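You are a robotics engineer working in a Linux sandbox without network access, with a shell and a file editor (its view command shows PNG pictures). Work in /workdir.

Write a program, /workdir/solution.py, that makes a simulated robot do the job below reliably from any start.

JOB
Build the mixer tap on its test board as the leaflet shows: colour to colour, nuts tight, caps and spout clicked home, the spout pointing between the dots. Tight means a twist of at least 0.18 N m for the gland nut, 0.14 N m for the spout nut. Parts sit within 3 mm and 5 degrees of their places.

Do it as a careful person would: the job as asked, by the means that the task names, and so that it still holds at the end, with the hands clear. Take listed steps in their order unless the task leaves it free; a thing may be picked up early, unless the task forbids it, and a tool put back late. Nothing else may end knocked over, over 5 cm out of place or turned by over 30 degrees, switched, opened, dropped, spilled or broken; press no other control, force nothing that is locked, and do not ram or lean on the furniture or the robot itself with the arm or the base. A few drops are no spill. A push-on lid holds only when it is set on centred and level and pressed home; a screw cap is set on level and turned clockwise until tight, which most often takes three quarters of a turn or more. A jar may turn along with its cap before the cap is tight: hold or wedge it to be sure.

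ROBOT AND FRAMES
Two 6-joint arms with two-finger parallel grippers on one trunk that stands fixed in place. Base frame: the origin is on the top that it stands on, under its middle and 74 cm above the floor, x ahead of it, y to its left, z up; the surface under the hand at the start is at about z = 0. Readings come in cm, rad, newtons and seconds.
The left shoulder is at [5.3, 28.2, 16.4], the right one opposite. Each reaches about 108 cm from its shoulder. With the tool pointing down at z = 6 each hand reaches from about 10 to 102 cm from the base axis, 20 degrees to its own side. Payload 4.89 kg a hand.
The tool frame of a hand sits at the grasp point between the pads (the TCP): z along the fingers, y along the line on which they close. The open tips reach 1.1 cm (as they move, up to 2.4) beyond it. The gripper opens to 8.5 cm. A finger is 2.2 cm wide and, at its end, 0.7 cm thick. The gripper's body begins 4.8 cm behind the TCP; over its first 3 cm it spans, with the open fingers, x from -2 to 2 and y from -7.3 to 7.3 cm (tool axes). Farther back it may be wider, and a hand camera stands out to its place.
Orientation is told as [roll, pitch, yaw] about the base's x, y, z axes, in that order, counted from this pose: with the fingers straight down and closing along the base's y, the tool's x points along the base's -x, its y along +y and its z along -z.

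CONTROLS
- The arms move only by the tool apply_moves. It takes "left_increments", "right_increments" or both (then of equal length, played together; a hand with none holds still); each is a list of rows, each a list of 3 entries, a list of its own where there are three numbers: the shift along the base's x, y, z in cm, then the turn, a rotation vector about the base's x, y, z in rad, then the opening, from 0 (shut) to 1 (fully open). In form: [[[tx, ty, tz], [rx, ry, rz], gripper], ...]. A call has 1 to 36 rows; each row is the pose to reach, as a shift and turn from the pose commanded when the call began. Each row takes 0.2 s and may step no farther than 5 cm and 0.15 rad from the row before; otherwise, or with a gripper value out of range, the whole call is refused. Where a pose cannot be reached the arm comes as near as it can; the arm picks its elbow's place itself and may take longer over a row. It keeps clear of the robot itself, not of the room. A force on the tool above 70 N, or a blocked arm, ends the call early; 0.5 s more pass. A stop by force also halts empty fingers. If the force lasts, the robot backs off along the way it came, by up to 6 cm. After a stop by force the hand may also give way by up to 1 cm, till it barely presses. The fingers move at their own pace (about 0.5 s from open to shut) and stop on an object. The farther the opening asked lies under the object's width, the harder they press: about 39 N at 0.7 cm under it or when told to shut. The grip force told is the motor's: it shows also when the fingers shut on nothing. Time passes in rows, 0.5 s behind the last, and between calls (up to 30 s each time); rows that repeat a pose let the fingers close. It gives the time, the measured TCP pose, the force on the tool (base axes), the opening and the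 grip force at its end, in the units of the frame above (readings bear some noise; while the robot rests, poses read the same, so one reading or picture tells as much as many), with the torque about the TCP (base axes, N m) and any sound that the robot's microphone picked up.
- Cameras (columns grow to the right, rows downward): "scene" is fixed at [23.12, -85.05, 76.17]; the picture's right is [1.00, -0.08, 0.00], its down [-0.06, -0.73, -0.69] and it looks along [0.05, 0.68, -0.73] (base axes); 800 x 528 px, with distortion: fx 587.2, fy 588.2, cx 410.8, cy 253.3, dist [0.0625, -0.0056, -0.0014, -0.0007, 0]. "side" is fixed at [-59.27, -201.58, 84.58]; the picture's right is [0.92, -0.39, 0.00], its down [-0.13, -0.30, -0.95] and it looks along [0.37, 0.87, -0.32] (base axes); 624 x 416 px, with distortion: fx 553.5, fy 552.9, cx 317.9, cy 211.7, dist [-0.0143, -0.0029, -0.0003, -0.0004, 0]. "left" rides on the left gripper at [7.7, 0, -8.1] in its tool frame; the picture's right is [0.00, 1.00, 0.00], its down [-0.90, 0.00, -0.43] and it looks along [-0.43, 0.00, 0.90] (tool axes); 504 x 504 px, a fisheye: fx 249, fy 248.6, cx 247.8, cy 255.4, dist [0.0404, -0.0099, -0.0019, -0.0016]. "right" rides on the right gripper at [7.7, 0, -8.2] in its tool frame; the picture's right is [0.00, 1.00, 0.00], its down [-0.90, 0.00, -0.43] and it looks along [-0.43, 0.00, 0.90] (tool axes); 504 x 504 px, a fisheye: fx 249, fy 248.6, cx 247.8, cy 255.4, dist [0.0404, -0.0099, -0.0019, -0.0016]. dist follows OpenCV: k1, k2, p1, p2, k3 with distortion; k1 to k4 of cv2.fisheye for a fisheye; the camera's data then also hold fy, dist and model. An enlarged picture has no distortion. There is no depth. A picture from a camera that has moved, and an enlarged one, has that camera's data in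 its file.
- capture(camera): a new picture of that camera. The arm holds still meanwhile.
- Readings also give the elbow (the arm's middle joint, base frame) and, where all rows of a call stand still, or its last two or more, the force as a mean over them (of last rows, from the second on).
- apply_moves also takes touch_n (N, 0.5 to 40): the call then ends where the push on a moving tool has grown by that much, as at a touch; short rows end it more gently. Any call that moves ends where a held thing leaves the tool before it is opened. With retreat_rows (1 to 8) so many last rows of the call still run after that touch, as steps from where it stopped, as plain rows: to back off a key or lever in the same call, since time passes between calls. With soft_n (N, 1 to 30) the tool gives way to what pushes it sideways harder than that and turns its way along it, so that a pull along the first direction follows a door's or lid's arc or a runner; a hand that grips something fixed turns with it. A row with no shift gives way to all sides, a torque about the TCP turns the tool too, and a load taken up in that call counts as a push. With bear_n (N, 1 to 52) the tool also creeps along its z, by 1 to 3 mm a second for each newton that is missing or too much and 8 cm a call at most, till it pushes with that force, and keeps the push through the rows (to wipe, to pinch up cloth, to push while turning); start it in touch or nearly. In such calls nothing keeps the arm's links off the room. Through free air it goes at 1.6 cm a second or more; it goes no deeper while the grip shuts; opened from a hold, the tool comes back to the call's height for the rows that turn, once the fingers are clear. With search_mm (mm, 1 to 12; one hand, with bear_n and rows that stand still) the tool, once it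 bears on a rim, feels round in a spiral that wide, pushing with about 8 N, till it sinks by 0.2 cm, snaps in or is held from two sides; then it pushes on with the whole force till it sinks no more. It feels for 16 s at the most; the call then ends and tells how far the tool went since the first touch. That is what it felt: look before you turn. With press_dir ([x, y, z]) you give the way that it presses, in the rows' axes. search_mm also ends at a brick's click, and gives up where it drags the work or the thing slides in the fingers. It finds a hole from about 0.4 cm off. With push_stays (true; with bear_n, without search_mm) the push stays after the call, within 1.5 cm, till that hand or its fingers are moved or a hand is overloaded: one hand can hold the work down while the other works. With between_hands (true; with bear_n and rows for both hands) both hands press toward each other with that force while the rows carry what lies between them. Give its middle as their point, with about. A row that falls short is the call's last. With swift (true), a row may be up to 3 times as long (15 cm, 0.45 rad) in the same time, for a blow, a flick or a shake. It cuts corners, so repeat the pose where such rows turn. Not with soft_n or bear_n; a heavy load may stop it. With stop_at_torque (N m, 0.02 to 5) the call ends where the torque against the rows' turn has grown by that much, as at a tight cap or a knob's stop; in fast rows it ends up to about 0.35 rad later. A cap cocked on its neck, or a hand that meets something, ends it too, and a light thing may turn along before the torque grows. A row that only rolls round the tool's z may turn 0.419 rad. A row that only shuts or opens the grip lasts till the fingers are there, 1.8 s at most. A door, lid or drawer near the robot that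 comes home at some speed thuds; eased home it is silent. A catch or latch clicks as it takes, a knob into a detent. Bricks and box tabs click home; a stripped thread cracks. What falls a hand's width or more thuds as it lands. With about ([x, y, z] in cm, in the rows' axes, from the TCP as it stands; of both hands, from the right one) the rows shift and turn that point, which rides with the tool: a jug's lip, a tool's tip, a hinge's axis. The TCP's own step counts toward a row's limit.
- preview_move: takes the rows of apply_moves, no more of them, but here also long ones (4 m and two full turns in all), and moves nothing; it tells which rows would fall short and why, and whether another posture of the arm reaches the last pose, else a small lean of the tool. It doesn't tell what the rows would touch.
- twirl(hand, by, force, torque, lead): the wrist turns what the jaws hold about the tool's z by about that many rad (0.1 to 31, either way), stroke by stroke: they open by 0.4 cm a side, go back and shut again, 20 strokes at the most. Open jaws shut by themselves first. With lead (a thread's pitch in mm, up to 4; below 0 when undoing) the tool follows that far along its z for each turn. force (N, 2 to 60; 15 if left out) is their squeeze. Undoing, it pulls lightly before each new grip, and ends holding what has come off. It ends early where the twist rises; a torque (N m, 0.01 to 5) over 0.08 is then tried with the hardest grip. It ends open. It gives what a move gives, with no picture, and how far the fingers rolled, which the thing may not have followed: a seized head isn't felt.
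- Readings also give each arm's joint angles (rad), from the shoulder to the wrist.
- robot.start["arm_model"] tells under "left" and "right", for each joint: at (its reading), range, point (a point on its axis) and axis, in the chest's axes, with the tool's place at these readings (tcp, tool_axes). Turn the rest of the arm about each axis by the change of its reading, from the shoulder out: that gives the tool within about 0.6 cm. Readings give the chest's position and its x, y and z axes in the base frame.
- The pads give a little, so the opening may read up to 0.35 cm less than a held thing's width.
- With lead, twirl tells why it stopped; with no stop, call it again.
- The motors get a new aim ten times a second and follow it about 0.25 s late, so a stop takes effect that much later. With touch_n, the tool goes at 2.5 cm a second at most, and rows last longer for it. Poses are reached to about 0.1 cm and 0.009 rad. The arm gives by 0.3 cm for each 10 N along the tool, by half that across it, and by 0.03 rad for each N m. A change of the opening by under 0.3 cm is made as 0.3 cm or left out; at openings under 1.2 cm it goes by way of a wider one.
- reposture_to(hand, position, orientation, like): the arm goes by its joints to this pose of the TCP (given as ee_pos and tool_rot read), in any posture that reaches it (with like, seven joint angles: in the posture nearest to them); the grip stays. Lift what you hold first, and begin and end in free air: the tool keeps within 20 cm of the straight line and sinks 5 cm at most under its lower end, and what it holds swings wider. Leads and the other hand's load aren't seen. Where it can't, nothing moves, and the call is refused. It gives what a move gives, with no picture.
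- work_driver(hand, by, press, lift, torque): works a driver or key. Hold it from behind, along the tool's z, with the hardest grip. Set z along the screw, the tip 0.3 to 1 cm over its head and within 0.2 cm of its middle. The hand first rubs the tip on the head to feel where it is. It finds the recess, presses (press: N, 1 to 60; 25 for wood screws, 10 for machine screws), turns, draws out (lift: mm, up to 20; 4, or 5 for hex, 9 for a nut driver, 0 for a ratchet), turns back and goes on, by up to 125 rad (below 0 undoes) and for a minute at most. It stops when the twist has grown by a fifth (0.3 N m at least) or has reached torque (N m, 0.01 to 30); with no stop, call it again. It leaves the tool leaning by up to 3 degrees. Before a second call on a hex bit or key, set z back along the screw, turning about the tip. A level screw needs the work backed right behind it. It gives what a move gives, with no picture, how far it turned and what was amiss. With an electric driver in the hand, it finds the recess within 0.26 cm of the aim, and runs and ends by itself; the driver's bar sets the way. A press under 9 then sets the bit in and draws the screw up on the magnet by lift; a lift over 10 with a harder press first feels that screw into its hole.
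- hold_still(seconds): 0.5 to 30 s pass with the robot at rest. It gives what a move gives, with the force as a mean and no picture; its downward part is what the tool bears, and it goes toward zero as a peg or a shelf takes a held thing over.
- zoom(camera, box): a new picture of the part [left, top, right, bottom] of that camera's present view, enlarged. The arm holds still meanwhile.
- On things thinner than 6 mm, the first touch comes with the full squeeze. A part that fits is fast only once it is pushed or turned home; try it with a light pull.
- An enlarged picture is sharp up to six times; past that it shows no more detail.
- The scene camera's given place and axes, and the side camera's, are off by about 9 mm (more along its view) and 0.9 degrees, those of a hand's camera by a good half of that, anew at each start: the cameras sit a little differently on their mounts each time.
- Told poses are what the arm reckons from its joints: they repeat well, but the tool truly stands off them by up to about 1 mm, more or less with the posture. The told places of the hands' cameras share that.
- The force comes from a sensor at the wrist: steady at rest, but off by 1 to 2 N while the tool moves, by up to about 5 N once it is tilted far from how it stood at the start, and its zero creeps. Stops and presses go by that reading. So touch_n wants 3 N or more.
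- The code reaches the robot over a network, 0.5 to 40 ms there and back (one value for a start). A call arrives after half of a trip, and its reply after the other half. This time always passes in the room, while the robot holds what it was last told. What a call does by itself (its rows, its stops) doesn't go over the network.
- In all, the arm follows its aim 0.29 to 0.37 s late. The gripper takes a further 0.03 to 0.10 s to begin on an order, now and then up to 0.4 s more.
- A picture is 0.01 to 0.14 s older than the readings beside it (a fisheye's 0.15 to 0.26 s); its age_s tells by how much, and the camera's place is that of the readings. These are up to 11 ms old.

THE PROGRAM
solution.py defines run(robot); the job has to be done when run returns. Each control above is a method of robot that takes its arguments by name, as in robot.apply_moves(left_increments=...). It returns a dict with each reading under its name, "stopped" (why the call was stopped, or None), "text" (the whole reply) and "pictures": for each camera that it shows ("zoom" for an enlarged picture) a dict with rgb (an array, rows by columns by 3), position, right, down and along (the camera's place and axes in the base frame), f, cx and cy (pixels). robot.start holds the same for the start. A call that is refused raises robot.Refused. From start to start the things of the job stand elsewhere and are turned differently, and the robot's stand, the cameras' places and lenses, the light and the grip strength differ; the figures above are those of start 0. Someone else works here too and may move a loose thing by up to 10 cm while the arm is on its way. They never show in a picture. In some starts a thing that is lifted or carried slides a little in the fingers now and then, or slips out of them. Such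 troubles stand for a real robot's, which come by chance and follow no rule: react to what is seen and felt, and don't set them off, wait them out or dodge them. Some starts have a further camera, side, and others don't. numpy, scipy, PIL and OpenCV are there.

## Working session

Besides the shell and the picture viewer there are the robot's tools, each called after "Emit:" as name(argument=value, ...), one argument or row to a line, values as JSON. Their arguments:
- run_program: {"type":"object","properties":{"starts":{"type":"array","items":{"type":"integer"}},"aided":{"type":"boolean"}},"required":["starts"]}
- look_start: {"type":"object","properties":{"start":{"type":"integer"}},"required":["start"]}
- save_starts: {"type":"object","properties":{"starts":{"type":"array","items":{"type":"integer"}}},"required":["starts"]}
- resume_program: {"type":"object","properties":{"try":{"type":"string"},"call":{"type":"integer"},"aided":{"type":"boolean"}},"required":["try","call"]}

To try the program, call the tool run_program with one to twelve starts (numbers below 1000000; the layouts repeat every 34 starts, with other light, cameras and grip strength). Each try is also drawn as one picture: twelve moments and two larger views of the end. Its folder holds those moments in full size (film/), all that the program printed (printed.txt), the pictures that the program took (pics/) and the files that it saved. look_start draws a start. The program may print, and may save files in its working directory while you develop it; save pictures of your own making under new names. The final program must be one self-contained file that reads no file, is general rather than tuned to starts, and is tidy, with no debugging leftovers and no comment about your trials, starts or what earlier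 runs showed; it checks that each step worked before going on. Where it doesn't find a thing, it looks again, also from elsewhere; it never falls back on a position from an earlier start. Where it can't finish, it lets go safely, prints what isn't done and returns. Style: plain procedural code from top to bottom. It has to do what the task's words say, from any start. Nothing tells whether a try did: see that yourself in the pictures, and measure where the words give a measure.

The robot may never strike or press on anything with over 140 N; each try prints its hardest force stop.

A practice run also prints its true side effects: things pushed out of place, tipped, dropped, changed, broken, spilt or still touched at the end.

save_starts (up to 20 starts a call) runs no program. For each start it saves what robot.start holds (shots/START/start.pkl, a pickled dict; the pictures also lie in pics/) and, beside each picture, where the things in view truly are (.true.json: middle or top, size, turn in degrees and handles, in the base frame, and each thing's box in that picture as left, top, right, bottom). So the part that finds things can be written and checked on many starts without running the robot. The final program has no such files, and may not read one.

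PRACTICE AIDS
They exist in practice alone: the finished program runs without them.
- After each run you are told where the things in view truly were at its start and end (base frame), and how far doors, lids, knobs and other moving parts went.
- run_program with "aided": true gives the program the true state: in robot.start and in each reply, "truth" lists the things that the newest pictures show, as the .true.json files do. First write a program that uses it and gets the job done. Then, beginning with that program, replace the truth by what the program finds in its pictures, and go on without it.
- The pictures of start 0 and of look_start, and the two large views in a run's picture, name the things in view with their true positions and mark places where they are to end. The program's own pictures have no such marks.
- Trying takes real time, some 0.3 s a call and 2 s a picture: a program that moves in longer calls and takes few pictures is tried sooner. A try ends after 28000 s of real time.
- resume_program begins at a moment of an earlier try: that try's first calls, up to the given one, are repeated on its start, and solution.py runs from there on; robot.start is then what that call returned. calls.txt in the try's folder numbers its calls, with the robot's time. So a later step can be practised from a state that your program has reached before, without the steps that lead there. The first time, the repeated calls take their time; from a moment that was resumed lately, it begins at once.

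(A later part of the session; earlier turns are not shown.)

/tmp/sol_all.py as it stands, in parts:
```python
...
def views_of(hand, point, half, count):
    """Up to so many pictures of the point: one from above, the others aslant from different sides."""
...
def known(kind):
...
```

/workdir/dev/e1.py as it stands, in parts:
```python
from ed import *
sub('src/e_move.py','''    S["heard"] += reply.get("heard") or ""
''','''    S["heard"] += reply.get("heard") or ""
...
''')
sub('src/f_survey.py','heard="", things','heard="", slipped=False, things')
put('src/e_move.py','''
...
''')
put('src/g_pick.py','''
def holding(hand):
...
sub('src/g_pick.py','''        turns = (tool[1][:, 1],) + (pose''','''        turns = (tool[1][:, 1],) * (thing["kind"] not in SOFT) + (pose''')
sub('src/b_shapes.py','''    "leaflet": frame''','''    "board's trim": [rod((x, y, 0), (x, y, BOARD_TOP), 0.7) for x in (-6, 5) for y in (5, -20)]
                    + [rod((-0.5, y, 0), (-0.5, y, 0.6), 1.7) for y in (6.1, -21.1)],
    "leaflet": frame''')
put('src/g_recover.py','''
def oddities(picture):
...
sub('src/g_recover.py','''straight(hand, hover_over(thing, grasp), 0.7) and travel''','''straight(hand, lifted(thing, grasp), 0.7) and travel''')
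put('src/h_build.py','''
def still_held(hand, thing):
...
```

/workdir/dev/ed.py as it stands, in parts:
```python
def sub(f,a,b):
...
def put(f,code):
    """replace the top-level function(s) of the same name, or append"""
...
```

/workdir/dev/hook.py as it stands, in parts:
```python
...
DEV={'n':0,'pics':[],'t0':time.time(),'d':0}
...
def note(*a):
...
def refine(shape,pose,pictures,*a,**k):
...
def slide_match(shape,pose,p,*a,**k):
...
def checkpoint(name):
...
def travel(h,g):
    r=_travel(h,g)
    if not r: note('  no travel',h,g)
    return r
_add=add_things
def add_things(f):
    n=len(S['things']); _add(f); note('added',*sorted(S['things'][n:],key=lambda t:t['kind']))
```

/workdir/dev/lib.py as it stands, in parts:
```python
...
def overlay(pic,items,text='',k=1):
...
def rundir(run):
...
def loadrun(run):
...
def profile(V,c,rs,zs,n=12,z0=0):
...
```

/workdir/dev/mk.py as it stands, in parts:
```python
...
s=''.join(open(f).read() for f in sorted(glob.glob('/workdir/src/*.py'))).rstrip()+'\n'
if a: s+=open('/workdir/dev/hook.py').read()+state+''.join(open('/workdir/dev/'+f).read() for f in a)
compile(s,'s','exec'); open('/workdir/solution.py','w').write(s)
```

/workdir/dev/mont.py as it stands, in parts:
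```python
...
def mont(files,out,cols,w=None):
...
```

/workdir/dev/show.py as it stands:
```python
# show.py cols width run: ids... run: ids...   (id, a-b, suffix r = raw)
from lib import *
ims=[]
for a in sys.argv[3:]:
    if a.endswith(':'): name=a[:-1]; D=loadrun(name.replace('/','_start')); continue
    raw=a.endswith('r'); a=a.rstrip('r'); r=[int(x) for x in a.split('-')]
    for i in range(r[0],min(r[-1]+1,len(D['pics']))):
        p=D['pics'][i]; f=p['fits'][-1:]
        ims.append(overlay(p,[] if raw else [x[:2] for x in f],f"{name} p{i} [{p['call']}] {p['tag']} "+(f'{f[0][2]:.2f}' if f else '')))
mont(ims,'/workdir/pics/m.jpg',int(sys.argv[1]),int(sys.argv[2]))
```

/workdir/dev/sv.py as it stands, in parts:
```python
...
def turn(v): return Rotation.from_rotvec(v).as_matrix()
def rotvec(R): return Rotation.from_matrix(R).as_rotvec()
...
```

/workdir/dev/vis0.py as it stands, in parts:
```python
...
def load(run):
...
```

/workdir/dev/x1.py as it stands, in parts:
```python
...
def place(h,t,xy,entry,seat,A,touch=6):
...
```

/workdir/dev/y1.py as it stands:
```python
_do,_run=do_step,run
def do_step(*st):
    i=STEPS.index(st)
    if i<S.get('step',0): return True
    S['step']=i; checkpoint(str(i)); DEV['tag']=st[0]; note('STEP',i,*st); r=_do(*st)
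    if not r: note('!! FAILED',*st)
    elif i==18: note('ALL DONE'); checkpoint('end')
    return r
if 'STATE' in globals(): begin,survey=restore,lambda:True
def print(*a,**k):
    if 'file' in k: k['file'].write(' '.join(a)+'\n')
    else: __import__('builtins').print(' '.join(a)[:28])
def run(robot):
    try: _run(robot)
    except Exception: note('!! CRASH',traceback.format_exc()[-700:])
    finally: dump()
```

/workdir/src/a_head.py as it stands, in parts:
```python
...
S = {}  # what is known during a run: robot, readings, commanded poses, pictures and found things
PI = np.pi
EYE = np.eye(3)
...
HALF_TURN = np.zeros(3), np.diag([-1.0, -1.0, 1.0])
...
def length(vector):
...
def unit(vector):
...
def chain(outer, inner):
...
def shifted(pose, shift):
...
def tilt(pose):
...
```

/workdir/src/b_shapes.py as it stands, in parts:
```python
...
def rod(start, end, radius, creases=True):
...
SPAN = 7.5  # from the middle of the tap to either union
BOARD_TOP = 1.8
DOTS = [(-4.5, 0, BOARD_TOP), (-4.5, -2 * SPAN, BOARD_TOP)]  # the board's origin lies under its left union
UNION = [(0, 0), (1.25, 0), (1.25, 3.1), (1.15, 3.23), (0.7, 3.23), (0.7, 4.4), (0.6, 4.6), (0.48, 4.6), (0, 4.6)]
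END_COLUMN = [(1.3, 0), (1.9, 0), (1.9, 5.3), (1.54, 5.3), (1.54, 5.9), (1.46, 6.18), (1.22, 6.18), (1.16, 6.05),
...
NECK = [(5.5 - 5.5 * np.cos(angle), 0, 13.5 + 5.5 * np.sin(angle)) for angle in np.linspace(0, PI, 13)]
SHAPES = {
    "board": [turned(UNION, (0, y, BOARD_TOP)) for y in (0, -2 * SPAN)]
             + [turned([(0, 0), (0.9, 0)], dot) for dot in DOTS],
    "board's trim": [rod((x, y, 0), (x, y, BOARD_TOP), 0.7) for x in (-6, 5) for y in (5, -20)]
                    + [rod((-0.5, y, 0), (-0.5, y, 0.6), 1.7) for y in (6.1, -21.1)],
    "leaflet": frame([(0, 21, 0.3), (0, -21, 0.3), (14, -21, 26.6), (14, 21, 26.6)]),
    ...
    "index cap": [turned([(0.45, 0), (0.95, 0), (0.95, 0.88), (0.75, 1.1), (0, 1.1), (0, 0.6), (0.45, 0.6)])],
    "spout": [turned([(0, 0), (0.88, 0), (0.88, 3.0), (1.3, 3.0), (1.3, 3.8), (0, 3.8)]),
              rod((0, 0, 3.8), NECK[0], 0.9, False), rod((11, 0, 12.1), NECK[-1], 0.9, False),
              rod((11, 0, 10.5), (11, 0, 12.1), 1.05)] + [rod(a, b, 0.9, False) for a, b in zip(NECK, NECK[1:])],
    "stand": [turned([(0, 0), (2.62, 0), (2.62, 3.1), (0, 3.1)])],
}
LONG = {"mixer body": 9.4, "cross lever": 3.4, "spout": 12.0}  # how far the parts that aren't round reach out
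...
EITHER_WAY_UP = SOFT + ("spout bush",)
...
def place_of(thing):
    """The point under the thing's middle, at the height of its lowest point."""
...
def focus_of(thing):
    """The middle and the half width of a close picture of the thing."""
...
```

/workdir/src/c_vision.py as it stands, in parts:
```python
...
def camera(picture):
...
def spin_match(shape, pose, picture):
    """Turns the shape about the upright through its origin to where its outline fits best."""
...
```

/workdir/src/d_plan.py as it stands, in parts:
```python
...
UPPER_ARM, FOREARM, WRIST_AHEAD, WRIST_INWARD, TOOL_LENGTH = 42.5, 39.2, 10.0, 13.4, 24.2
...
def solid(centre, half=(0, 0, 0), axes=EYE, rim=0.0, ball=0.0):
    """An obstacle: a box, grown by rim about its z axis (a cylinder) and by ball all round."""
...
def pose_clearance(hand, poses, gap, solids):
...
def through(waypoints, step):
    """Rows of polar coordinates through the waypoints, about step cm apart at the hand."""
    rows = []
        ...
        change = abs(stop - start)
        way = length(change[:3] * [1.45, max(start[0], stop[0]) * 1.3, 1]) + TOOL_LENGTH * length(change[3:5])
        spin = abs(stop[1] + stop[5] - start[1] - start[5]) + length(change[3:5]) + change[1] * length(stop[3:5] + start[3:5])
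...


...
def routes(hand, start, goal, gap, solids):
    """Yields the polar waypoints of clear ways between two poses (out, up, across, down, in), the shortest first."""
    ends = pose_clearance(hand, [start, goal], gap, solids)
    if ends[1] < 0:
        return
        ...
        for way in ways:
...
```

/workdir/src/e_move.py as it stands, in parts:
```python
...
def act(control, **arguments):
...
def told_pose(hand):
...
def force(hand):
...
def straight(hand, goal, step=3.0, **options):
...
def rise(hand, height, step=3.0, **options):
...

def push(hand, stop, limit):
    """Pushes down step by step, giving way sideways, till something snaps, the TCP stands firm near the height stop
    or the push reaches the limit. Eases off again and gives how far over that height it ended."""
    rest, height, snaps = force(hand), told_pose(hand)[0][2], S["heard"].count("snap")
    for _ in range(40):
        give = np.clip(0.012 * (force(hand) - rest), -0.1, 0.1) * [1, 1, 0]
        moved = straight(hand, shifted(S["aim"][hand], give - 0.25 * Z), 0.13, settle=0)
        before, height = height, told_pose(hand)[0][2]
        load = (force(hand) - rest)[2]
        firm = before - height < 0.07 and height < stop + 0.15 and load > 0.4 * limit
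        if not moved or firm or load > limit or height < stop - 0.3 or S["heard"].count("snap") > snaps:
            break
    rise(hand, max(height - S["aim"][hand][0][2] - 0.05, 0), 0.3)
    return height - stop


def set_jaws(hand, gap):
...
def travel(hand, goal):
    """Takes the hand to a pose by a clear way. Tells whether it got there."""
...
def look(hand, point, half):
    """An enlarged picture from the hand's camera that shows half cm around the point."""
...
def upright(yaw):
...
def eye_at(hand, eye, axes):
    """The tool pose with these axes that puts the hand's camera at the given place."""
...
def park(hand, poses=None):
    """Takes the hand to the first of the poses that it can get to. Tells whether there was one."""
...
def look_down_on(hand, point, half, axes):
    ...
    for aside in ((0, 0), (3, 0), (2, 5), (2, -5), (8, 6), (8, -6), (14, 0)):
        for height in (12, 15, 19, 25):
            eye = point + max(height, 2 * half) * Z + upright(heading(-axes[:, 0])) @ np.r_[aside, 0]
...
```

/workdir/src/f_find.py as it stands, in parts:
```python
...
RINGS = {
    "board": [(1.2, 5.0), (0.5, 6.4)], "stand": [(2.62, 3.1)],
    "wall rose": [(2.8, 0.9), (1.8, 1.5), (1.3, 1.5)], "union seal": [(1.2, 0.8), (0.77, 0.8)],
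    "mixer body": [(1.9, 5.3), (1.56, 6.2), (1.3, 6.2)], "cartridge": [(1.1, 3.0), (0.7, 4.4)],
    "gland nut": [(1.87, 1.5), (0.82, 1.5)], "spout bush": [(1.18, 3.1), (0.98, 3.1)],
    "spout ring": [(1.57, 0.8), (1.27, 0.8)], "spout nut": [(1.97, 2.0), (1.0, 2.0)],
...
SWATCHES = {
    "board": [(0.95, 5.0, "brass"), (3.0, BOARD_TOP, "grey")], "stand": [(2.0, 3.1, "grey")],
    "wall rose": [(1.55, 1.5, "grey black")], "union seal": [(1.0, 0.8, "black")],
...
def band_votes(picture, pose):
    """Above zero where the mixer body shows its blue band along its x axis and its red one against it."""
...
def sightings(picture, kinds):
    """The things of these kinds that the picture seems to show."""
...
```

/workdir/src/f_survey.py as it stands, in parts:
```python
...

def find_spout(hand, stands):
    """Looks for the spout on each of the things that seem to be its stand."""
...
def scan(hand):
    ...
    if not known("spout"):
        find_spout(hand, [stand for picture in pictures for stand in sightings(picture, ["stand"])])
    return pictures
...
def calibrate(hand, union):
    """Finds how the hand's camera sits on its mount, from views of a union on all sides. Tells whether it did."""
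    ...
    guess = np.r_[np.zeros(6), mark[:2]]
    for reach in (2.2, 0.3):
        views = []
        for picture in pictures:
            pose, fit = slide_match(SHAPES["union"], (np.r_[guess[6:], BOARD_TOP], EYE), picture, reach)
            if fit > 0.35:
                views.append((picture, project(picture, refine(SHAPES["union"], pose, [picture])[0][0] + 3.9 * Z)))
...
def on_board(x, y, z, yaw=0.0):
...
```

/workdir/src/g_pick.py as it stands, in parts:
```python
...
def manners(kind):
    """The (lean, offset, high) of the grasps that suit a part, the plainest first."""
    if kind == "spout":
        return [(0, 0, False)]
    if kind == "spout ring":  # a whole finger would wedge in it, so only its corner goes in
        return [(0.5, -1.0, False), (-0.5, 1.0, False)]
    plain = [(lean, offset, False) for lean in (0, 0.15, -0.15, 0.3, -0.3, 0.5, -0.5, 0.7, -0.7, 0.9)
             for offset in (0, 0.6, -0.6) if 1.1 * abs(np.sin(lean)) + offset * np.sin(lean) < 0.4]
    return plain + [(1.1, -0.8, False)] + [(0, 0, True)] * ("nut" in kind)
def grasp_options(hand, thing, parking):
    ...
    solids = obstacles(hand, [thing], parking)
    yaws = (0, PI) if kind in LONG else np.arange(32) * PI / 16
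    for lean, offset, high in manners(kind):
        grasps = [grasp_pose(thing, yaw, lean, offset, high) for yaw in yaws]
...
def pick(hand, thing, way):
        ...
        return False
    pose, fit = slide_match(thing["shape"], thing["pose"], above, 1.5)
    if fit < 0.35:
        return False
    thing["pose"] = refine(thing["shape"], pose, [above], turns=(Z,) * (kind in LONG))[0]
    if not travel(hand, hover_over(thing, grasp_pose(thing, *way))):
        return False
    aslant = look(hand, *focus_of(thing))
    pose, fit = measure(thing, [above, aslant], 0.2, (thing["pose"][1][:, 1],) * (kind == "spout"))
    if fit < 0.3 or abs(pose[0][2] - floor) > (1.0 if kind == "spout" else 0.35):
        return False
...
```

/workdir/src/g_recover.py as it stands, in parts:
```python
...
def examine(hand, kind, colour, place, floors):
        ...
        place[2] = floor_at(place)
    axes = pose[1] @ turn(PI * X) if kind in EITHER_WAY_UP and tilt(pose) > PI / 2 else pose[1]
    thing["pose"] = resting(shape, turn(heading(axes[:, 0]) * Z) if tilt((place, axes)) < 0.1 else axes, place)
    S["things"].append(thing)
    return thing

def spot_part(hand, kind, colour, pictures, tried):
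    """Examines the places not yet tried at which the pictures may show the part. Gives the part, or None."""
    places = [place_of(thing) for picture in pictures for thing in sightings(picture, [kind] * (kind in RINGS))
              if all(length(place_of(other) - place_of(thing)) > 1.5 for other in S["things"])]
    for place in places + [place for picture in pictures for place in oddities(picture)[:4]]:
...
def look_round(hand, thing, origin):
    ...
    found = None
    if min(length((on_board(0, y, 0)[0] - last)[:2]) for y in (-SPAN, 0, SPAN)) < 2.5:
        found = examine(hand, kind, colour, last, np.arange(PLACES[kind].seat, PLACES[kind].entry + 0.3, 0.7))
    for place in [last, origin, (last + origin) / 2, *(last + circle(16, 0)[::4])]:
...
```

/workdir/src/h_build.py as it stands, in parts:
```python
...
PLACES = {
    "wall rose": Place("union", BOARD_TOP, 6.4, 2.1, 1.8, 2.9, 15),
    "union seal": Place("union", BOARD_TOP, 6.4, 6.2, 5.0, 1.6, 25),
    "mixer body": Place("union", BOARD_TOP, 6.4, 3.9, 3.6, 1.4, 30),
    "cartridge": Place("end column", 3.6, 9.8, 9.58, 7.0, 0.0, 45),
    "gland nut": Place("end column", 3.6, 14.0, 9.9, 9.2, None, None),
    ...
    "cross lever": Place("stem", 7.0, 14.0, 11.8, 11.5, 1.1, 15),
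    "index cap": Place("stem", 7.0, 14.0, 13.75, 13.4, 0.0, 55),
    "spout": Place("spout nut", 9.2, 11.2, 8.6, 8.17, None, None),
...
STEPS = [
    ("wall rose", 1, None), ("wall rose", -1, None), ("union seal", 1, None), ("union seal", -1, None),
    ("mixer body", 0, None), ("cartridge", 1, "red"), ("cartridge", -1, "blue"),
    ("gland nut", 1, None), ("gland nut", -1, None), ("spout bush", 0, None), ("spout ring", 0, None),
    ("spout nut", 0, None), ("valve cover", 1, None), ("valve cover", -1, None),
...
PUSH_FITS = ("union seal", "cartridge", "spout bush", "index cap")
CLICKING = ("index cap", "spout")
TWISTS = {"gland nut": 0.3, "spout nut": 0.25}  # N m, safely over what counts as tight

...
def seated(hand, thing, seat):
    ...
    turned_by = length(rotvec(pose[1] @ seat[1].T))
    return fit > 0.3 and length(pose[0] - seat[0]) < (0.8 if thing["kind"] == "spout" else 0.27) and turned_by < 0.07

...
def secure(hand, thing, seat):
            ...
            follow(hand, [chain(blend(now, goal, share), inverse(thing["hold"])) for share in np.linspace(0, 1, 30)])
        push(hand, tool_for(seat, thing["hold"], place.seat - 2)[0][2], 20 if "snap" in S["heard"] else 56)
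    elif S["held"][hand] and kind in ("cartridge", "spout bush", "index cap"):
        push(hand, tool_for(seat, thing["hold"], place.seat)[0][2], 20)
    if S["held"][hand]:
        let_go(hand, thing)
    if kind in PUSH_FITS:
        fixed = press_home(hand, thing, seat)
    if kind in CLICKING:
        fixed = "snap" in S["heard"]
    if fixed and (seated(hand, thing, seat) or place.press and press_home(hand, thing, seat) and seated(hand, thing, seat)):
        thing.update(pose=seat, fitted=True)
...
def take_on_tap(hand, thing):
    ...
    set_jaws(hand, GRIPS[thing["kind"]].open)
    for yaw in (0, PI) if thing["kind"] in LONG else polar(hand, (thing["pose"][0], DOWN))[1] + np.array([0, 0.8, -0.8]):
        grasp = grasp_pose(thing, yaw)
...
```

View /workdir/runs/048_start24/pics/000_scene.png

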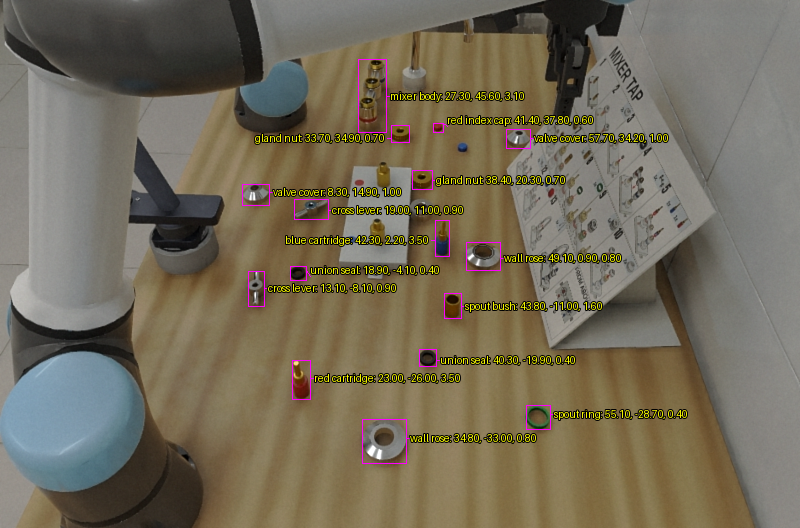

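```bash
cd /workdir/dev && python - <<'E'
from lib import *
D=pickle.load(open(rundir('047_start24')+'/log.pkl','rb'))
for i in (20,21,22,28,61,68): p=D['pics'][i]; print(i,p['at'],p['half'],[round(f[2],2) for f in p['fits']])
print([round(f[2],2) for p in D['pics'][21:29] for f in p['fits']])
E
grep -h -e calibrate -e find_ /workdir/runs/047_start{13,16,19,21}/log.txt | cut -c1-120
```

```text
20 [24.003  4.486  1.   ] 14 [0.4]
21 [31.61  17.761  5.7  ] 3.8 [0.17]
22 [31.61  17.761  5.7  ] 3.8 [0.32]
28 [31.61  17.761  5.7  ] 3.8 [0.3]
61 [31.163 17.771  5.7  ] 3.8 [0.35]
68 [31.163 17.771  5.7  ] 3.8 [0.29]
[0.17, 0.32, 0.2, 0.22, 0.34, 0.3, 0.18, 0.3]
[65 p28] calibrate True left ([-0.07 -0.15 -0.74] <-0.1 0.3 -0.5>)
[69 p29] find_board None ([31.45 15.03 0.00] <-0.1 0.0 0.0>) 0.78
[72 p30] find_leaflet None ([56.74 4.27 0.00] <1.9 0.0 0.0>) 0.82
[125 p54] calibrate True right ([-0.19 0.08 -0.45] <0.1 0.0 -0.2>)
[65 p28] calibrate True left ([-0.05 0.77 0.16] <0.2 -0.2 -0.4>)
[69 p29] find_board None ([31.48 -5.03 0.00] <-0.0 0.0 0.0>) 0.84
[72 p30] find_leaflet None ([55.66 -14.07 0.00] <-6.5 0.0 0.0>) 0.81
[125 p54] calibrate True right ([-0.25 -0.20 -0.63] <-0.3 -0.1 -0.2>)
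[65 p28] calibrate True left ([0.24 0.06 -0.12] <0.1 0.7 0.4>)
[69 p29] find_board None ([21.53 -0.03 0.00] <-0.1 0.0 0.0>) 0.85
[72 p30] find_leaflet None ([45.88 12.80 0.00] <-0.9 0.0 0.0>) 0.82
[118 p50] calibrate True right ([-0.10 0.03 -0.25] <0.4 -0.4 0.6>)
[65 p28] calibrate True left ([0.56 0.30 0.93] <0.7 -0.1 -0.4>)
[69 p29] find_board None ([26.49 -4.93 0.00] <-0.0 0.0 0.0>) 0.81
[72 p30] find_leaflet None ([48.83 -9.11 0.00] <3.8 0.0 0.0>) 0.82
[125 p54] calibrate True right ([-0.74 -0.47 -0.12] <-0.5 0.7 0.1>)
```

```bash
cd /workdir/dev && cat > e2.py <<'E'
from ed import *
sub('src/d_plan.py','''    ends = pose_clearance(hand, [start, goal], gap, solids)
    if ends[1] < 0:''','''    solids = solids + [solid(-5 * Z, (300, 300, 5.6))]
    ends = pose_clearance(hand, [start, goal], gap, solids)
    if ends[1] < 0:''')
sub('src/d_plan.py','''about step cm apart at the hand."""''','''about step cm apart at the hand; half that on the way down."""''')
sub('src/d_plan.py','''        way = length(change[:3] * [1.45, max(start[0], stop[0]) * 1.3, 1]) + TOOL_LENGTH * length(change[3:5])''',
'''        way = length(change[:3] * [1.45, max(start[0], stop[0]) * 1.3, 1 + (stop[2] < start[2])])
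        way += TOOL_LENGTH * length(change[3:5])''')
sub('src/e_move.py','for height in (12, 15, 19, 25):','for height in (13.2, 16, 20, 26):')
put('src/e_move.py','''
def push(hand, stop, limit):
    """Pushes down step by step, giving way sideways, till something snaps, the push reaches the limit or the TCP is
    well under the height stop. Eases off again and gives how far over that height it ended."""
    rest, snaps = force(hand), S["heard"].count("snap")
    for _ in range(40):
        give = np.clip(0.012 * (force(hand) - rest), -0.1, 0.1) * [1, 1, 0]
        moved = straight(hand, shifted(S["aim"][hand], give - 0.25 * Z), 0.13, settle=0)
        height = told_pose(hand)[0][2]
        if not moved or (force(hand) - rest)[2] > limit or height < stop - 0.3 or S["heard"].count("snap") > snaps:
            break
    rise(hand, max(height - S["aim"][hand][0][2] - 0.05, 0), 0.3)
    return told_pose(hand)[0][2] - stop
''')
sub('src/h_build.py','''    if kind in PUSH_FITS:
        fixed = press_home(hand, thing, seat)
    if kind in CLICKING:
        fixed = "snap" in S["heard"]
''','''    if kind in PUSH_FITS:
        fixed = press_home(hand, thing, seat)
''')
sub('src/h_build.py','''        push(hand, tool_for(seat, thing["hold"], place.seat - 2)[0][2], 20 if "snap" in S["heard"] else 56)
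''','''        push(hand, tool_for(seat, thing["hold"], place.seat - 2)[0][2], 20 if "snap" in S["heard"] else 56)
        fixed = "snap" in S["heard"]
''')
sub('src/h_build.py','''CLICKING = ("index cap", "spout")
''','')
sub('src/h_build.py','13.4, 0.0, 55)','13.4, 0.0, 50)')
E
python e2.py
cat > x4.py <<'E'
def do_step(*st):
    h='left'; park('right'); set_jaws(h,3.6); t=known('spout')[0]; o=t['pose'][0]; note('spout',t['pose'],known('stand')[0]['pose'])
    for yaw,lean,eye in ((0,0,(5.5,0,42)),(PI/2,-.5,(5,-17,27)),(-PI/2,-.5,(5,17,27)),(PI/2,-.8,(3,-20,17)),(-PI/2,-.8,(3,20,17)),(0,-.5,(-15,0,27)),(PI/2,-.5,(0,-16,14)),(-PI/2,-.5,(0,16,14)),(PI/4,-.5,(-8,-12,22)),(PI,0,(9,0,36))):
        for y in (yaw,yaw+PI):
            ax=upright(y)@turn(lean*Y); look_dir=ax@S['mount'][h][1][:,2]
            if look_dir@unit(o+[4,0,9]-o-eye)<.75: ax=upright(y)@turn(-lean*Y); look_dir=ax@S['mount'][h][1][:,2]
            if look_dir@unit(o+[4,0,9]-o-eye)>.75 and travel(h,eye_at(h,o+eye,ax)):
                look(h,o+[5,0,10],13); look(h,o+[0,0,3.5],4); look(h,o+[11,0,12],4); note('view',eye,y); break
    r=act('capture',camera='scene'); note([x for x in r.get('truth',[]) if 'spout' in str(x.get('name')) or 'stand' in str(x.get('name'))] or str(r.get('truth'))[:600])
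    return False
E
cd .. && python dev/mk.py 047_start18 0 y1.py x4.py
```

```text
resume 047_start18 126
```

Emit:
resume_program(
  try="047_start18",
  call=126,
  aided=true,
)

```text
start 18: the program ran to its end; ended at 317 s after 62 calls; force stops 0; side effects: none; picture: runs/049_start18/film.png
truly, at the start (base frame, cm): mixer body middle [48.8, 27.8, 3.1], turned 77.0 degrees; wall rose middle [44.4, -27.6, 0.8], turned -150.0 degrees; union seal middle [19.6, -3.6, 0.4], turned 9.0 degrees; red cartridge middle [41.6, -3.4, 3.5], turned 2.0 degrees; valve cover middle [20.2, 38.5, 1.0], turned -67.0 degrees; cross lever middle [46.2, 12.2, 0.9], turned 132.0 degrees; wall rose middle [23.0, -12.6, 0.8], turned -4.0 degrees; union seal middle [28.9, -38.2, 0.4], turned -31.0 degrees; blue cartridge middle [38.6, -46.1, 3.5], turned 55.0 degrees; valve cover middle [13.6, 25.1, 1.0], turned 93.0 degrees; cross lever middle [30.0, -24.6, 0.9], turned 89.0 degrees; spout bush middle [36.4, -14.3, 1.6], turned 108.0 degrees; spout ring middle [53.9, -28.0, 0.4], turned -65.0 degrees; gland nut middle [32.5, 23.5, 0.7], turned -98.0 degrees; red index cap middle [37.2, 35.7, 0.6], turned -73.0 degrees; gland nut middle [27.9, 35.5, 0.7], turned -54.0 degrees
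truly, at the end (base frame, cm): mixer body middle [48.8, 27.8, 3.1], turned 77.0 degrees; wall rose middle [44.4, -27.6, 0.8], turned -150.0 degrees; union seal middle [19.6, -3.6, 0.4], turned 9.0 degrees; red cartridge middle [41.6, -3.4, 3.5], turned 2.0 degrees; valve cover middle [20.2, 38.5, 1.0], turned -67.0 degrees; cross lever middle [46.2, 12.2, 0.9], turned 132.0 degrees; wall rose middle [23.0, -12.6, 0.8], turned -4.0 degrees; union seal middle [28.9, -38.2, 0.4], turned -31.0 degrees; blue cartridge middle [38.6, -46.1, 3.5], turned 55.0 degrees; valve cover middle [13.6, 25.1, 1.0], turned 93.0 degrees; cross lever middle [30.0, -24.6, 0.9], turned 89.0 degrees; spout bush middle [36.4, -14.3, 1.6], turned 108.0 degrees; spout ring middle [53.9, -28.0, 0.4], turned -65.0 degrees; gland nut middle [32.5, 23.5, 0.7], turned -98.0 degrees; red index cap middle [37.2, 35.7, 0.6], turned -73.0 degrees; gland nut middle [27.9, 35.5, 0.7], turned -54.0 degrees
Not fitted: wall rose, wall
```

```bash
cd /workdir && cut -c1-700 runs/049*/log.txt | grep -v -e preview -e 'no travel' | head -16; cd dev; python show.py 6 215 049: 0-23r
```

```text
[131 p-1] spout ([35.21 49.27 0.35] <1.7 0.0 0.0>) ([34.92 49.51 0.00] <0.0 0.0 0.0>)
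[137 p2] view (5.50 0 42) 0
[143 p5] view (5 -17 27) 1.57
[149 p8] view (5 17 27) -1.57
[156 p11] view (3 -20 17) 1.57
[163 p14] view (3 20 17) -1.57
[170 p17] view (0 -16 14) 1.57
[177 p20] view (0 16 14) -1.57
[184 p23] view (9 0 36) 3.14
[185 p23] ({'name': 'spout bush', 'centre': [36.4, -14.3, 1.6], 'size': [2.4, 2.4, 3.2], 'yaw': 108.0, 'tilt': 0, 'foot_top_z': [0.0, 3.2]} {'name': 'spout ring', 'centre': [53.9, -28.0, 0.4], 'size': [3.1, 3.1, 0.8], 'yaw': -65.0, 'tilt': 0, 'foot_top_z': [0.0, 0.8]})
```

View /workdir/pics/m.jpg

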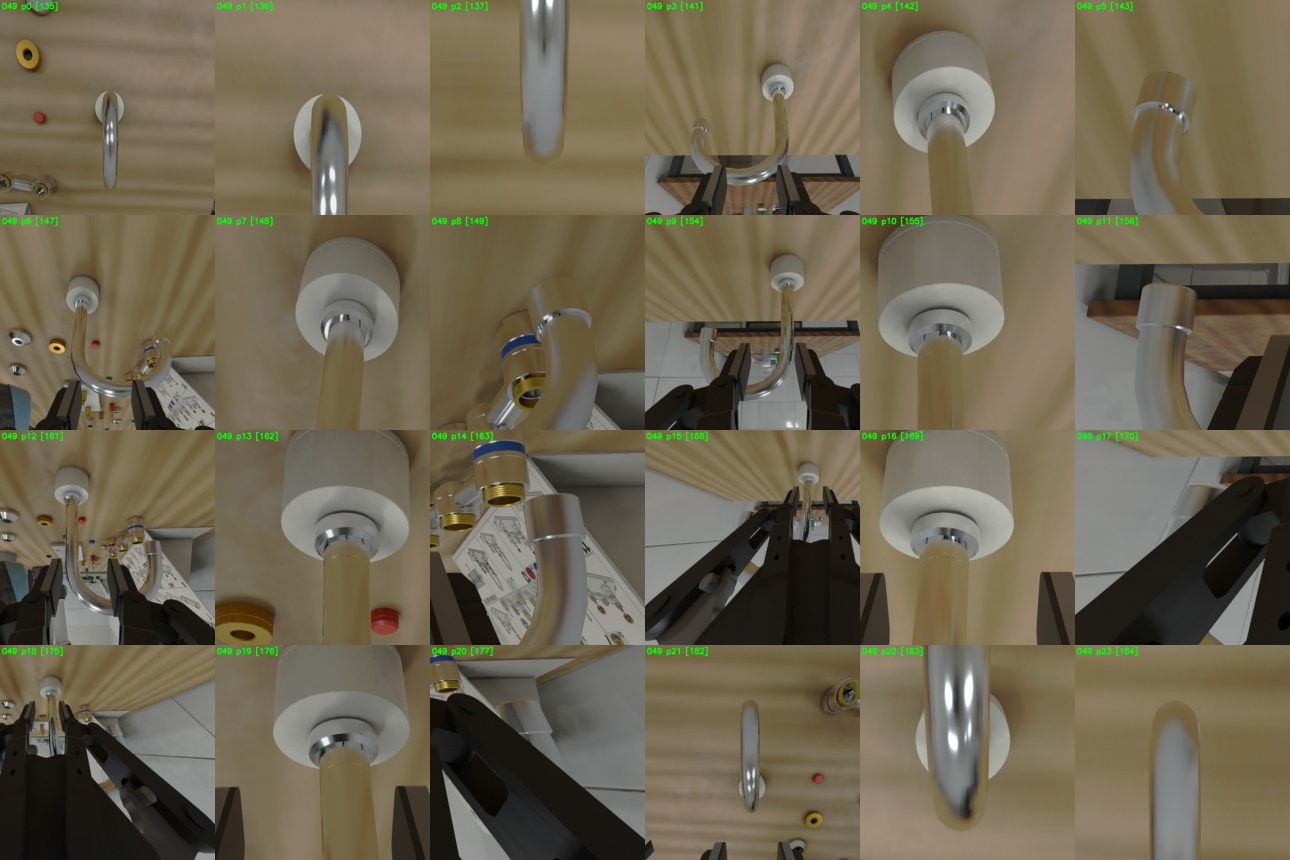

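```bash
cd /workdir/dev && cat > t19.py <<'E'
from lib import *
D=loadrun('049'); P=D['pics']
st=SHAPES['stand']; pose=(np.array([35.5,49.5,0]),EYE)
pose=slide_match(st,pose,P[1],1.5)[0]
pose,f=refine(st,pose,[P[i] for i in(1,4,7,10,13,16,19,22)],EYE,(),(12,8,5,3)); print('stand',pose[0],f)
c=pose[0]
print(profile([P[i] for i in(4,7,10,13,16,19)],c,np.arange(.8,2.9,.02),np.arange(-.3,5,.03),10))
sp=(c*[1,1,0]+.35*Z,EYE); V=[P[i] for i in(0,3,6,9,12,21)]
q,f=refine(SHAPES['spout'],sp,V,EYE,EYE,(8,5,3,2)); print(q[0],np.degrees(rotvec(q[1])),f)
a=SHAPES['spout'][3:4]; A=[P[i] for i in(5,8,11,14)]
qa,f=refine(a,q,A,EYE,(),(16,10,5,3)); ca=chain(qa,(np.array([11,0,0]),EYE))[0]; print('aer',ca,f)
print(profile(A,ca,np.arange(.7,1.3,.02),np.arange(9.5,14,.03),6))
qc,f=refine(SHAPES['spout'][:1],q,[P[i] for i in(4,7,10,13,16,19)],EYE,(),(10,5,3)); print('collar',qc[0],f)
mont([overlay(P[i],[(SHAPES['spout'],q)]) for i in(0,6,9,12,10,11,14,21)],'/workdir/pics/m.jpg',4,325)
E
python t19.py
```

```text
stand [36.02  49.546  0.199] 0.19441007841225397
(r2.60 z3.30 0.53) (r1.22 z3.30 0.30) (r1.16 z3.24 0.30) (r1.24 z4.14 0.26) (r0.92 z3.03 0.24) (r2.64 z0.51 0.19) (r1.02 z4.32 0.18) (r0.82 z4.14 0.18) (r0.88 z1.86 0.16) (r1.84 z3.90 0.16)
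[35.966 49.421  0.433] [-0.406  1.579 -0.069] 0.38771473293722697
aer [47.009 49.434  0.52 ] 0.21760906655162912
(r0.74 z12.62 0.19) (r0.82 z12.68 0.18) (r0.96 z12.68 0.16) (r1.30 z11.03 0.15) (r0.72 z10.91 0.15) (r0.70 z12.74 0.14)
collar [35.977 49.5    0.477] 0.14198870009324588
```

View /workdir/pics/m.jpg

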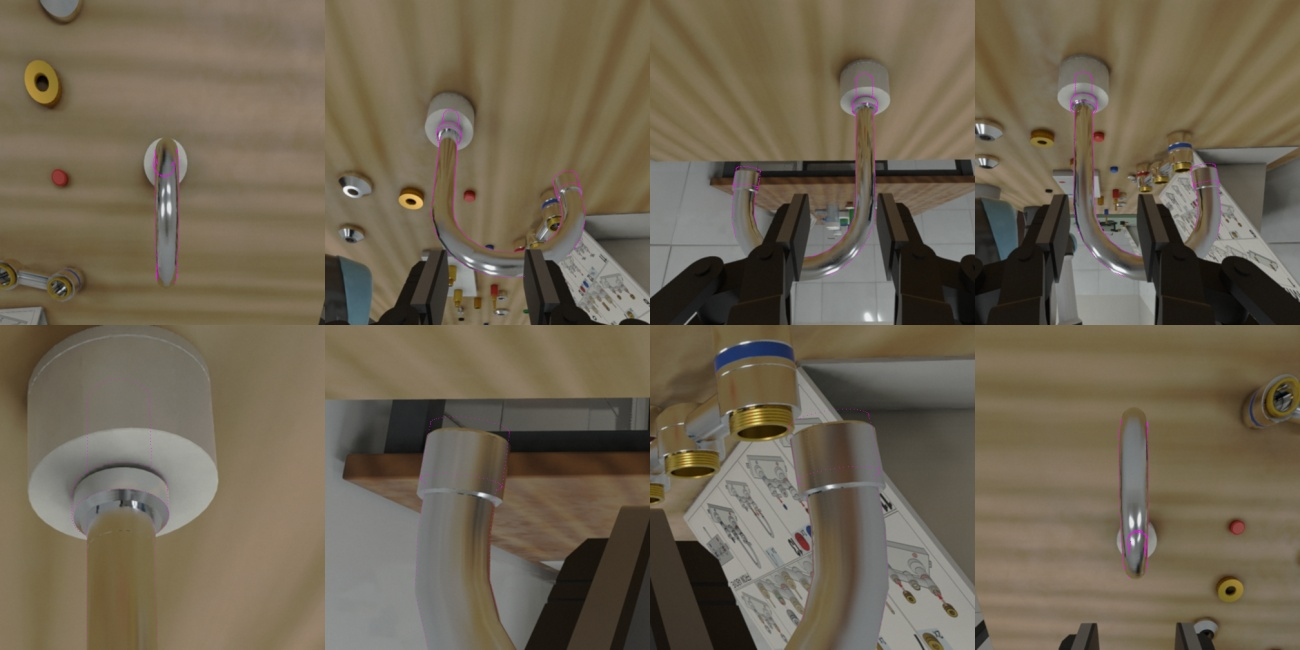

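```bash
cd /workdir/dev && cat > e3.py <<'E'
from ed import *
sub('src/b_shapes.py','(1.3, 3.0), (1.3, 3.8)','(1.25, 3.0), (1.25, 3.8)')
sub('src/b_shapes.py','rod((11, 0, 12.1), NECK[-1]','rod((11, 0, 12.5), NECK[-1]')
sub('src/b_shapes.py','rod((11, 0, 10.5), (11, 0, 12.1), 1.05)','rod((11, 0, 10.9), (11, 0, 12.5), 1.05)')
sub('src/b_shapes.py','(2.62, 0), (2.62, 3.1), (0, 3.1)','(2.6, 0), (2.6, 3.3), (0, 3.3)')
sub('src/f_find.py','"stand": [(2.62, 3.1)]','"stand": [(2.6, 3.3)]')
sub('src/f_find.py','"stand": [(2.0, 3.1, "grey")]','"stand": [(2.0, 3.3, "grey")]')
sub('src/f_survey.py','def find_spout(hand','''def spout_on(picture, foot, reach):
    """The spout, if the picture shows it standing within reach of this foot; else None."""
    shape = SHAPES["spout"]
    pose = refine(shape, spin_match(shape, (foot, EYE), picture), [picture], turns=(Z,))[0]
    pose, fit = slide_match(shape, pose, picture, reach)
    return {"kind": "spout", "shape": shape, "pose": pose, "colour": None, "fit": fit} if fit > 0.35 else None


def find_spout(hand''')
put('src/f_survey.py','''
def find_spout(hand, pictures):
    """Looks for the spout on each thing in the pictures that seems to be its stand. Notes both and gives the spout."""
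    for stand in [stand for picture in pictures for stand in sightings(picture, ["stand"])]:
        spout = spout_on(look(hand, stand["pose"][0] + 12 * Z, 15), stand["pose"][0] + STAND_FLOOR * Z, 0.6)
        if spout:
            S["things"] = [thing for thing in S["things"] if thing["kind"] != "stand"] + [stand, spout]
            return spout
    return None
''')
sub('src/f_survey.py','''find_spout(hand, [stand for picture in pictures for stand in sightings(picture, ["stand"])])''','find_spout(hand, pictures)')
sub('src/b_shapes.py','BOARD_TOP = 1.8\n','BOARD_TOP = 1.8\nSTAND_FLOOR = 0.3  # where the foot of the spout rests in its stand\n')
sub('src/g_pick.py','''    yaws = (0, PI) if kind in LONG else np.arange(32) * PI / 16
''','''    yaws = {"spout": [0], "mixer body": [0, PI], "cross lever": [0, PI]}.get(kind, np.arange(32) * PI / 16)
''')
put('src/g_pick.py','''
def measure(thing, pictures, reach):
    """Where a thing is, from two pictures of it: (pose, fit). The spout's chrome mirrors the table, which blurs
    its outline, so its foot is taken as known."""
    shape = thing["shape"]
    if thing["kind"] == "spout":
        pose = refine(shape, thing["pose"], pictures, (), EYE, (8, 5, 3))[0]
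        return pose, min(slide_match(shape, pose, picture, 0.05)[1] for picture in pictures)
    first, fit = slide_match(shape, thing["pose"], pictures[0], reach)
    ray = unit(focus_of(thing)[0] - camera(pictures[0])[0])
    sideways = unit(np.cross(ray, camera(pictures[1])[0] - camera(pictures[0])[0]))
    second, second_fit = slide_match(shape, first, pictures[1], 0.8, (ray, 0.15 * sideways))
    return refine(shape, second, pictures, EYE, (Z,) * (thing["kind"] in LONG))[0], min(fit, second_fit)
''')
sub('src/g_pick.py','''    pose, fit = slide_match(thing["shape"], thing["pose"], above, 1.5)
    if fit < 0.35:
        return False
    thing["pose"] = refine(thing["shape"], pose, [above], turns=(Z,) * (kind in LONG))[0]
''','''    seen = known("stand")[0] if kind == "spout" else thing
    pose, fit = slide_match(seen["shape"], seen["pose"], above, 1.8)
    if fit < 0.35:
        return False
    seen["pose"] = refine(seen["shape"], pose, [above], turns=(Z,) * (seen["kind"] in LONG))[0]
    thing["pose"] = np.r_[seen["pose"][0][:2], floor], thing["pose"][1]
''')
sub('src/g_pick.py','''[above, aslant], 0.2, (thing["pose"][1][:, 1],) * (kind == "spout"))
    if fit < 0.3 or abs(pose[0][2] - floor) > (1.0 if kind == "spout" else 0.35):''','''[above, aslant], 0.2)
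    if fit < 0.3 or abs(pose[0][2] - floor) > 0.35:''')
sub('src/h_build.py','''(0.8 if thing["kind"] == "spout" else 0.27)''','0.27')
sub('src/h_build.py','''(0, PI) if thing["kind"] in LONG else polar''','''[0] if thing["kind"] in LONG else polar''')
sub('src/g_recover.py','''    axes = pose[1] @ turn(PI * X) if kind in EITHER_WAY_UP and tilt(pose) > PI / 2 else pose[1]
''','''    axes = pose[1] @ turn(PI * X) if kind in EITHER_WAY_UP and tilt(pose) > PI / 2 else pose[1]
    if kind == "mixer body" and sum(band_votes(picture, pose) for picture in pictures) < 0:
        axes = axes @ HALF_TURN[1]
''')
sub('src/g_recover.py','''    places = [place_of(thing) for picture in pictures for thing in sightings(picture, [kind] * (kind in RINGS))
''','''    if kind == "spout":
        return find_spout(hand, pictures)
    places = [place_of(thing) for picture in pictures for thing in sightings(picture, [kind])
''')
sub('src/g_recover.py','''    if min(length((on_board(0, y, 0)[0] - last)[:2]) for y in (-SPAN, 0, SPAN)) < 2.5:
''','''    if kind == "spout":
        foot = on_board(0, 0, PLACES[kind].seat)[0]
        for picture in views_of(hand, foot + 12 * Z, 13, 1) if length(thing["pose"][0] - foot) < 4 else ():
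            found = spout_on(picture, foot, 0.1)
    elif min(length((on_board(0, y, 0)[0] - last)[:2]) for y in (-SPAN, 0, SPAN)) < 2.5:
''')
sub('src/g_recover.py','''            found = spout_on(picture, foot, 0.1)
''','''            found = spout_on(picture, foot, 0.1)
            S["things"] += [found] if found else []
''')
sub('dev/hook.py',"    if not r: note('  no travel',h,g)\n","    if not r:\n        note('  no travel',h,g)\n        if len(DEV.setdefault('cp',{}))<60: DEV['cp']['n%d'%DEV['n']]=(DEV['n'],zlib.compress(pickle.dumps({**{k:v for k,v in S.items() if k not in('robot','reading')},'goal':(h,g)})))\n")
E
python e3.py; cat > y0.py <<'E'
def do_step(*st): checkpoint('0'); return False
E
cat > y5.py <<'E'
_do2=do_step
def do_step(*st):
    DEV.setdefault('s0',S.get('step',0))
    return STEPS.index(st)<DEV['s0']+1 and _do2(*st)
def search(*a): return False
E
cd ..; python dev/mk.py y1.py y0.py
```

```text
(no output)
```

Emit:
run_program(
  starts=[24],
)

```text
start 24: the program ran to its end; ended at 189 s after 144 calls; force stops 0; side effects: none; picture: runs/050_start24/film.png
truly, at the start (base frame, cm): mixer body middle [27.3, 45.6, 3.1], turned 87.0 degrees; wall rose middle [49.1, 0.9, 0.8], turned -180.0 degrees; union seal middle [18.9, -4.1, 0.4], turned 122.0 degrees; red cartridge middle [23.0, -26.0, 3.5], turned 119.0 degrees; valve cover middle [8.3, 14.9, 1.0], turned -146.0 degrees; cross lever middle [19.0, 11.0, 0.9], turned 41.0 degrees; wall rose middle [34.8, -33.0, 0.8], turned -73.0 degrees; union seal middle [40.3, -19.9, 0.4], turned -170.0 degrees; blue cartridge middle [42.3, 2.2, 3.5], turned -168.0 degrees; valve cover middle [57.7, 34.2, 1.0], turned 108.0 degrees; cross lever middle [13.1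, -8.1, 0.9], turned -80.0 degrees; spout bush middle [43.8, -11.0, 1.6], turned -149.0 degrees; spout ring middle [55.1, -28.7, 0.4], turned 36.0 degrees; gland nut middle [38.4, 20.3, 0.7], turned -94.0 degrees; red index cap middle [41.4, 37.8, 0.6], turned -61.0 degrees; gland nut middle [33.7, 34.9, 0.7], turned -82.0 degrees
truly, at the end (base frame, cm): mixer body middle [27.3, 45.6, 3.1], turned 87.0 degrees; wall rose middle [49.1, 0.9, 0.8], turned -180.0 degrees; union seal middle [18.9, -4.1, 0.4], turned 122.0 degrees; red cartridge middle [23.0, -26.0, 3.5], turned 119.0 degrees; valve cover middle [8.3, 14.9, 1.0], turned -146.0 degrees; cross lever middle [19.0, 11.0, 0.9], turned 41.0 degrees; wall rose middle [34.8, -33.0, 0.8], turned -73.0 degrees; union seal middle [40.3, -19.9, 0.4], turned -170.0 degrees; blue cartridge middle [42.3, 2.2, 3.5], turned -168.0 degrees; valve cover middle [57.7, 34.2, 1.0], turned 108.0 degrees; cross lever middle [13.1, -8.1, 0.9], turned -80.0 degrees; spout bush middle [43.8, -11.0, 1.6], turned -149.0 degrees; spout ring middle [55.1, -28.7, 0.4], turned 36.0 degrees; gland nut middle [38.4, 20.3, 0.7], turned -94.0 degrees; red index cap middle [41.4, 37.8, 0.6], turned -61.0 degrees; gland nut middle [33.7, 34.9, 0.7], turned -82.0 degrees
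Not fitted: wall rose, wall
```

```bash
cd /workdir && cut -c1-130 runs/050*/log.txt | head -5; python dev/mk.py 047_start19 4 y1.py y5.py; cd dev;  python show.py 4 320 050: 21-28
```

```text
[65 p28] !! calibrate False left ([0.00 0.00 0.00] <0.0 0.0 0.0>)
[140 p68] !! calibrate False left ([0.00 0.00 0.00] <0.0 0.0 0.0>)
resume 047_start19 276
```

View /workdir/pics/m.jpg

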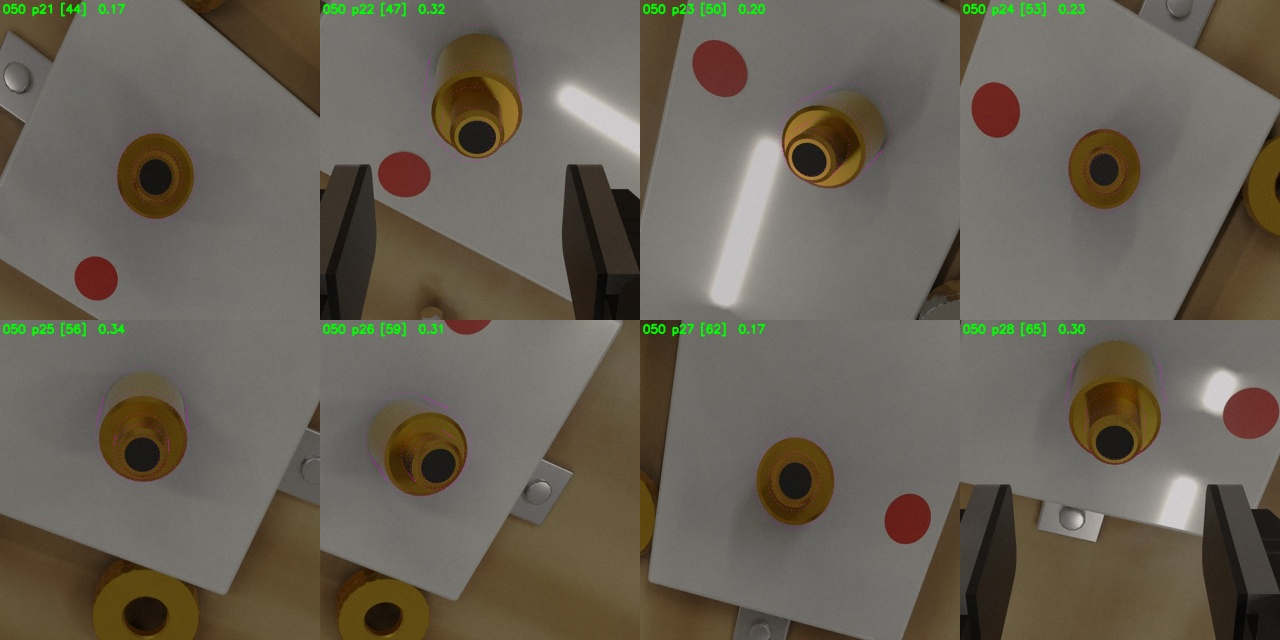

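```bash
cd /workdir/dev && cat > e4.py <<'E'
from ed import *
sub('src/f_survey.py','''    for reach in (2.2, 0.3):
        views = []
        for picture in pictures:
            pose, fit = slide_match(SHAPES["union"], (np.r_[guess[6:], BOARD_TOP], EYE), picture, reach)
''','''    for reach, heights in ((3.0, np.arange(-2.4, 2.5, 0.8)), (0.5, (-0.4, 0, 0.4)), (0.3, (0,))):
        views = []
        for picture in pictures:
            pose, fit = max((slide_match(SHAPES["union"], (np.r_[guess[6:], BOARD_TOP + z], EYE), picture, reach)
                             for z in heights), key=lambda match: match[1])
''')
E
python e4.py; cat > t20.py <<'E'
from lib import *
D=loadrun('050'); P=D['pics']
S.update(fix={'left':(np.zeros(3),EYE)},mount=dict(D['mount']))
it=iter(P[21:29]); travel=lambda *a:True; look=lambda *a:next(it)
t=time.time(); print(calibrate('left',(np.array([31.61,17.76,1.8]),EYE)),S['fix']['left'][0],np.degrees(rotvec(S['fix']['left'][1])),time.time()-t)
print([round(slide_match(SHAPES['union'],(np.array([31.5,17.5,1.8]),EYE),p,.3)[1],2) for p in P[21:29]])
E
python t20.py; cd ..; python dev/mk.py 047_start19 4 y1.py y5.py
```

```text
resume 047_start19 276Traceback (most recent call last):
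  File "/workdir/dev/t20.py", line 5, in <module>
    t=time.time(); print(calibrate('left',(np.array([31.61,17.76,1.8]),EYE)),S['fix']['left'][0],np.degrees(rotvec(S['fix']['left'][1])),time.time()-t)
                         ~~~~~~~~~^^^^^^^^^^^^^^^^^^^^^^^^^^^^^^^^^^^^^^^^^^
  File "/tmp/sol_all.py", line 893, in calibrate
    if travel(hand, eye_at(hand, mark + axes @ offset, axes)):
       ~~~~~~^^^^^^^^^^^^^^^^^^^^^^^^^^^^^^^^^^^^^^^^^^^^^^^^
  File "/tmp/sol_all.py", line 635, in travel
    poses = way_to(hand, goal)
  File "/tmp/sol_all.py", line 621, in way_to
    for waypoints in islice(routes(hand, S["aim"][hand], goal, S["gap"][hand], obstacles(hand)), 12):
                                         ~^^^^^^^
KeyError: 'aim'
```

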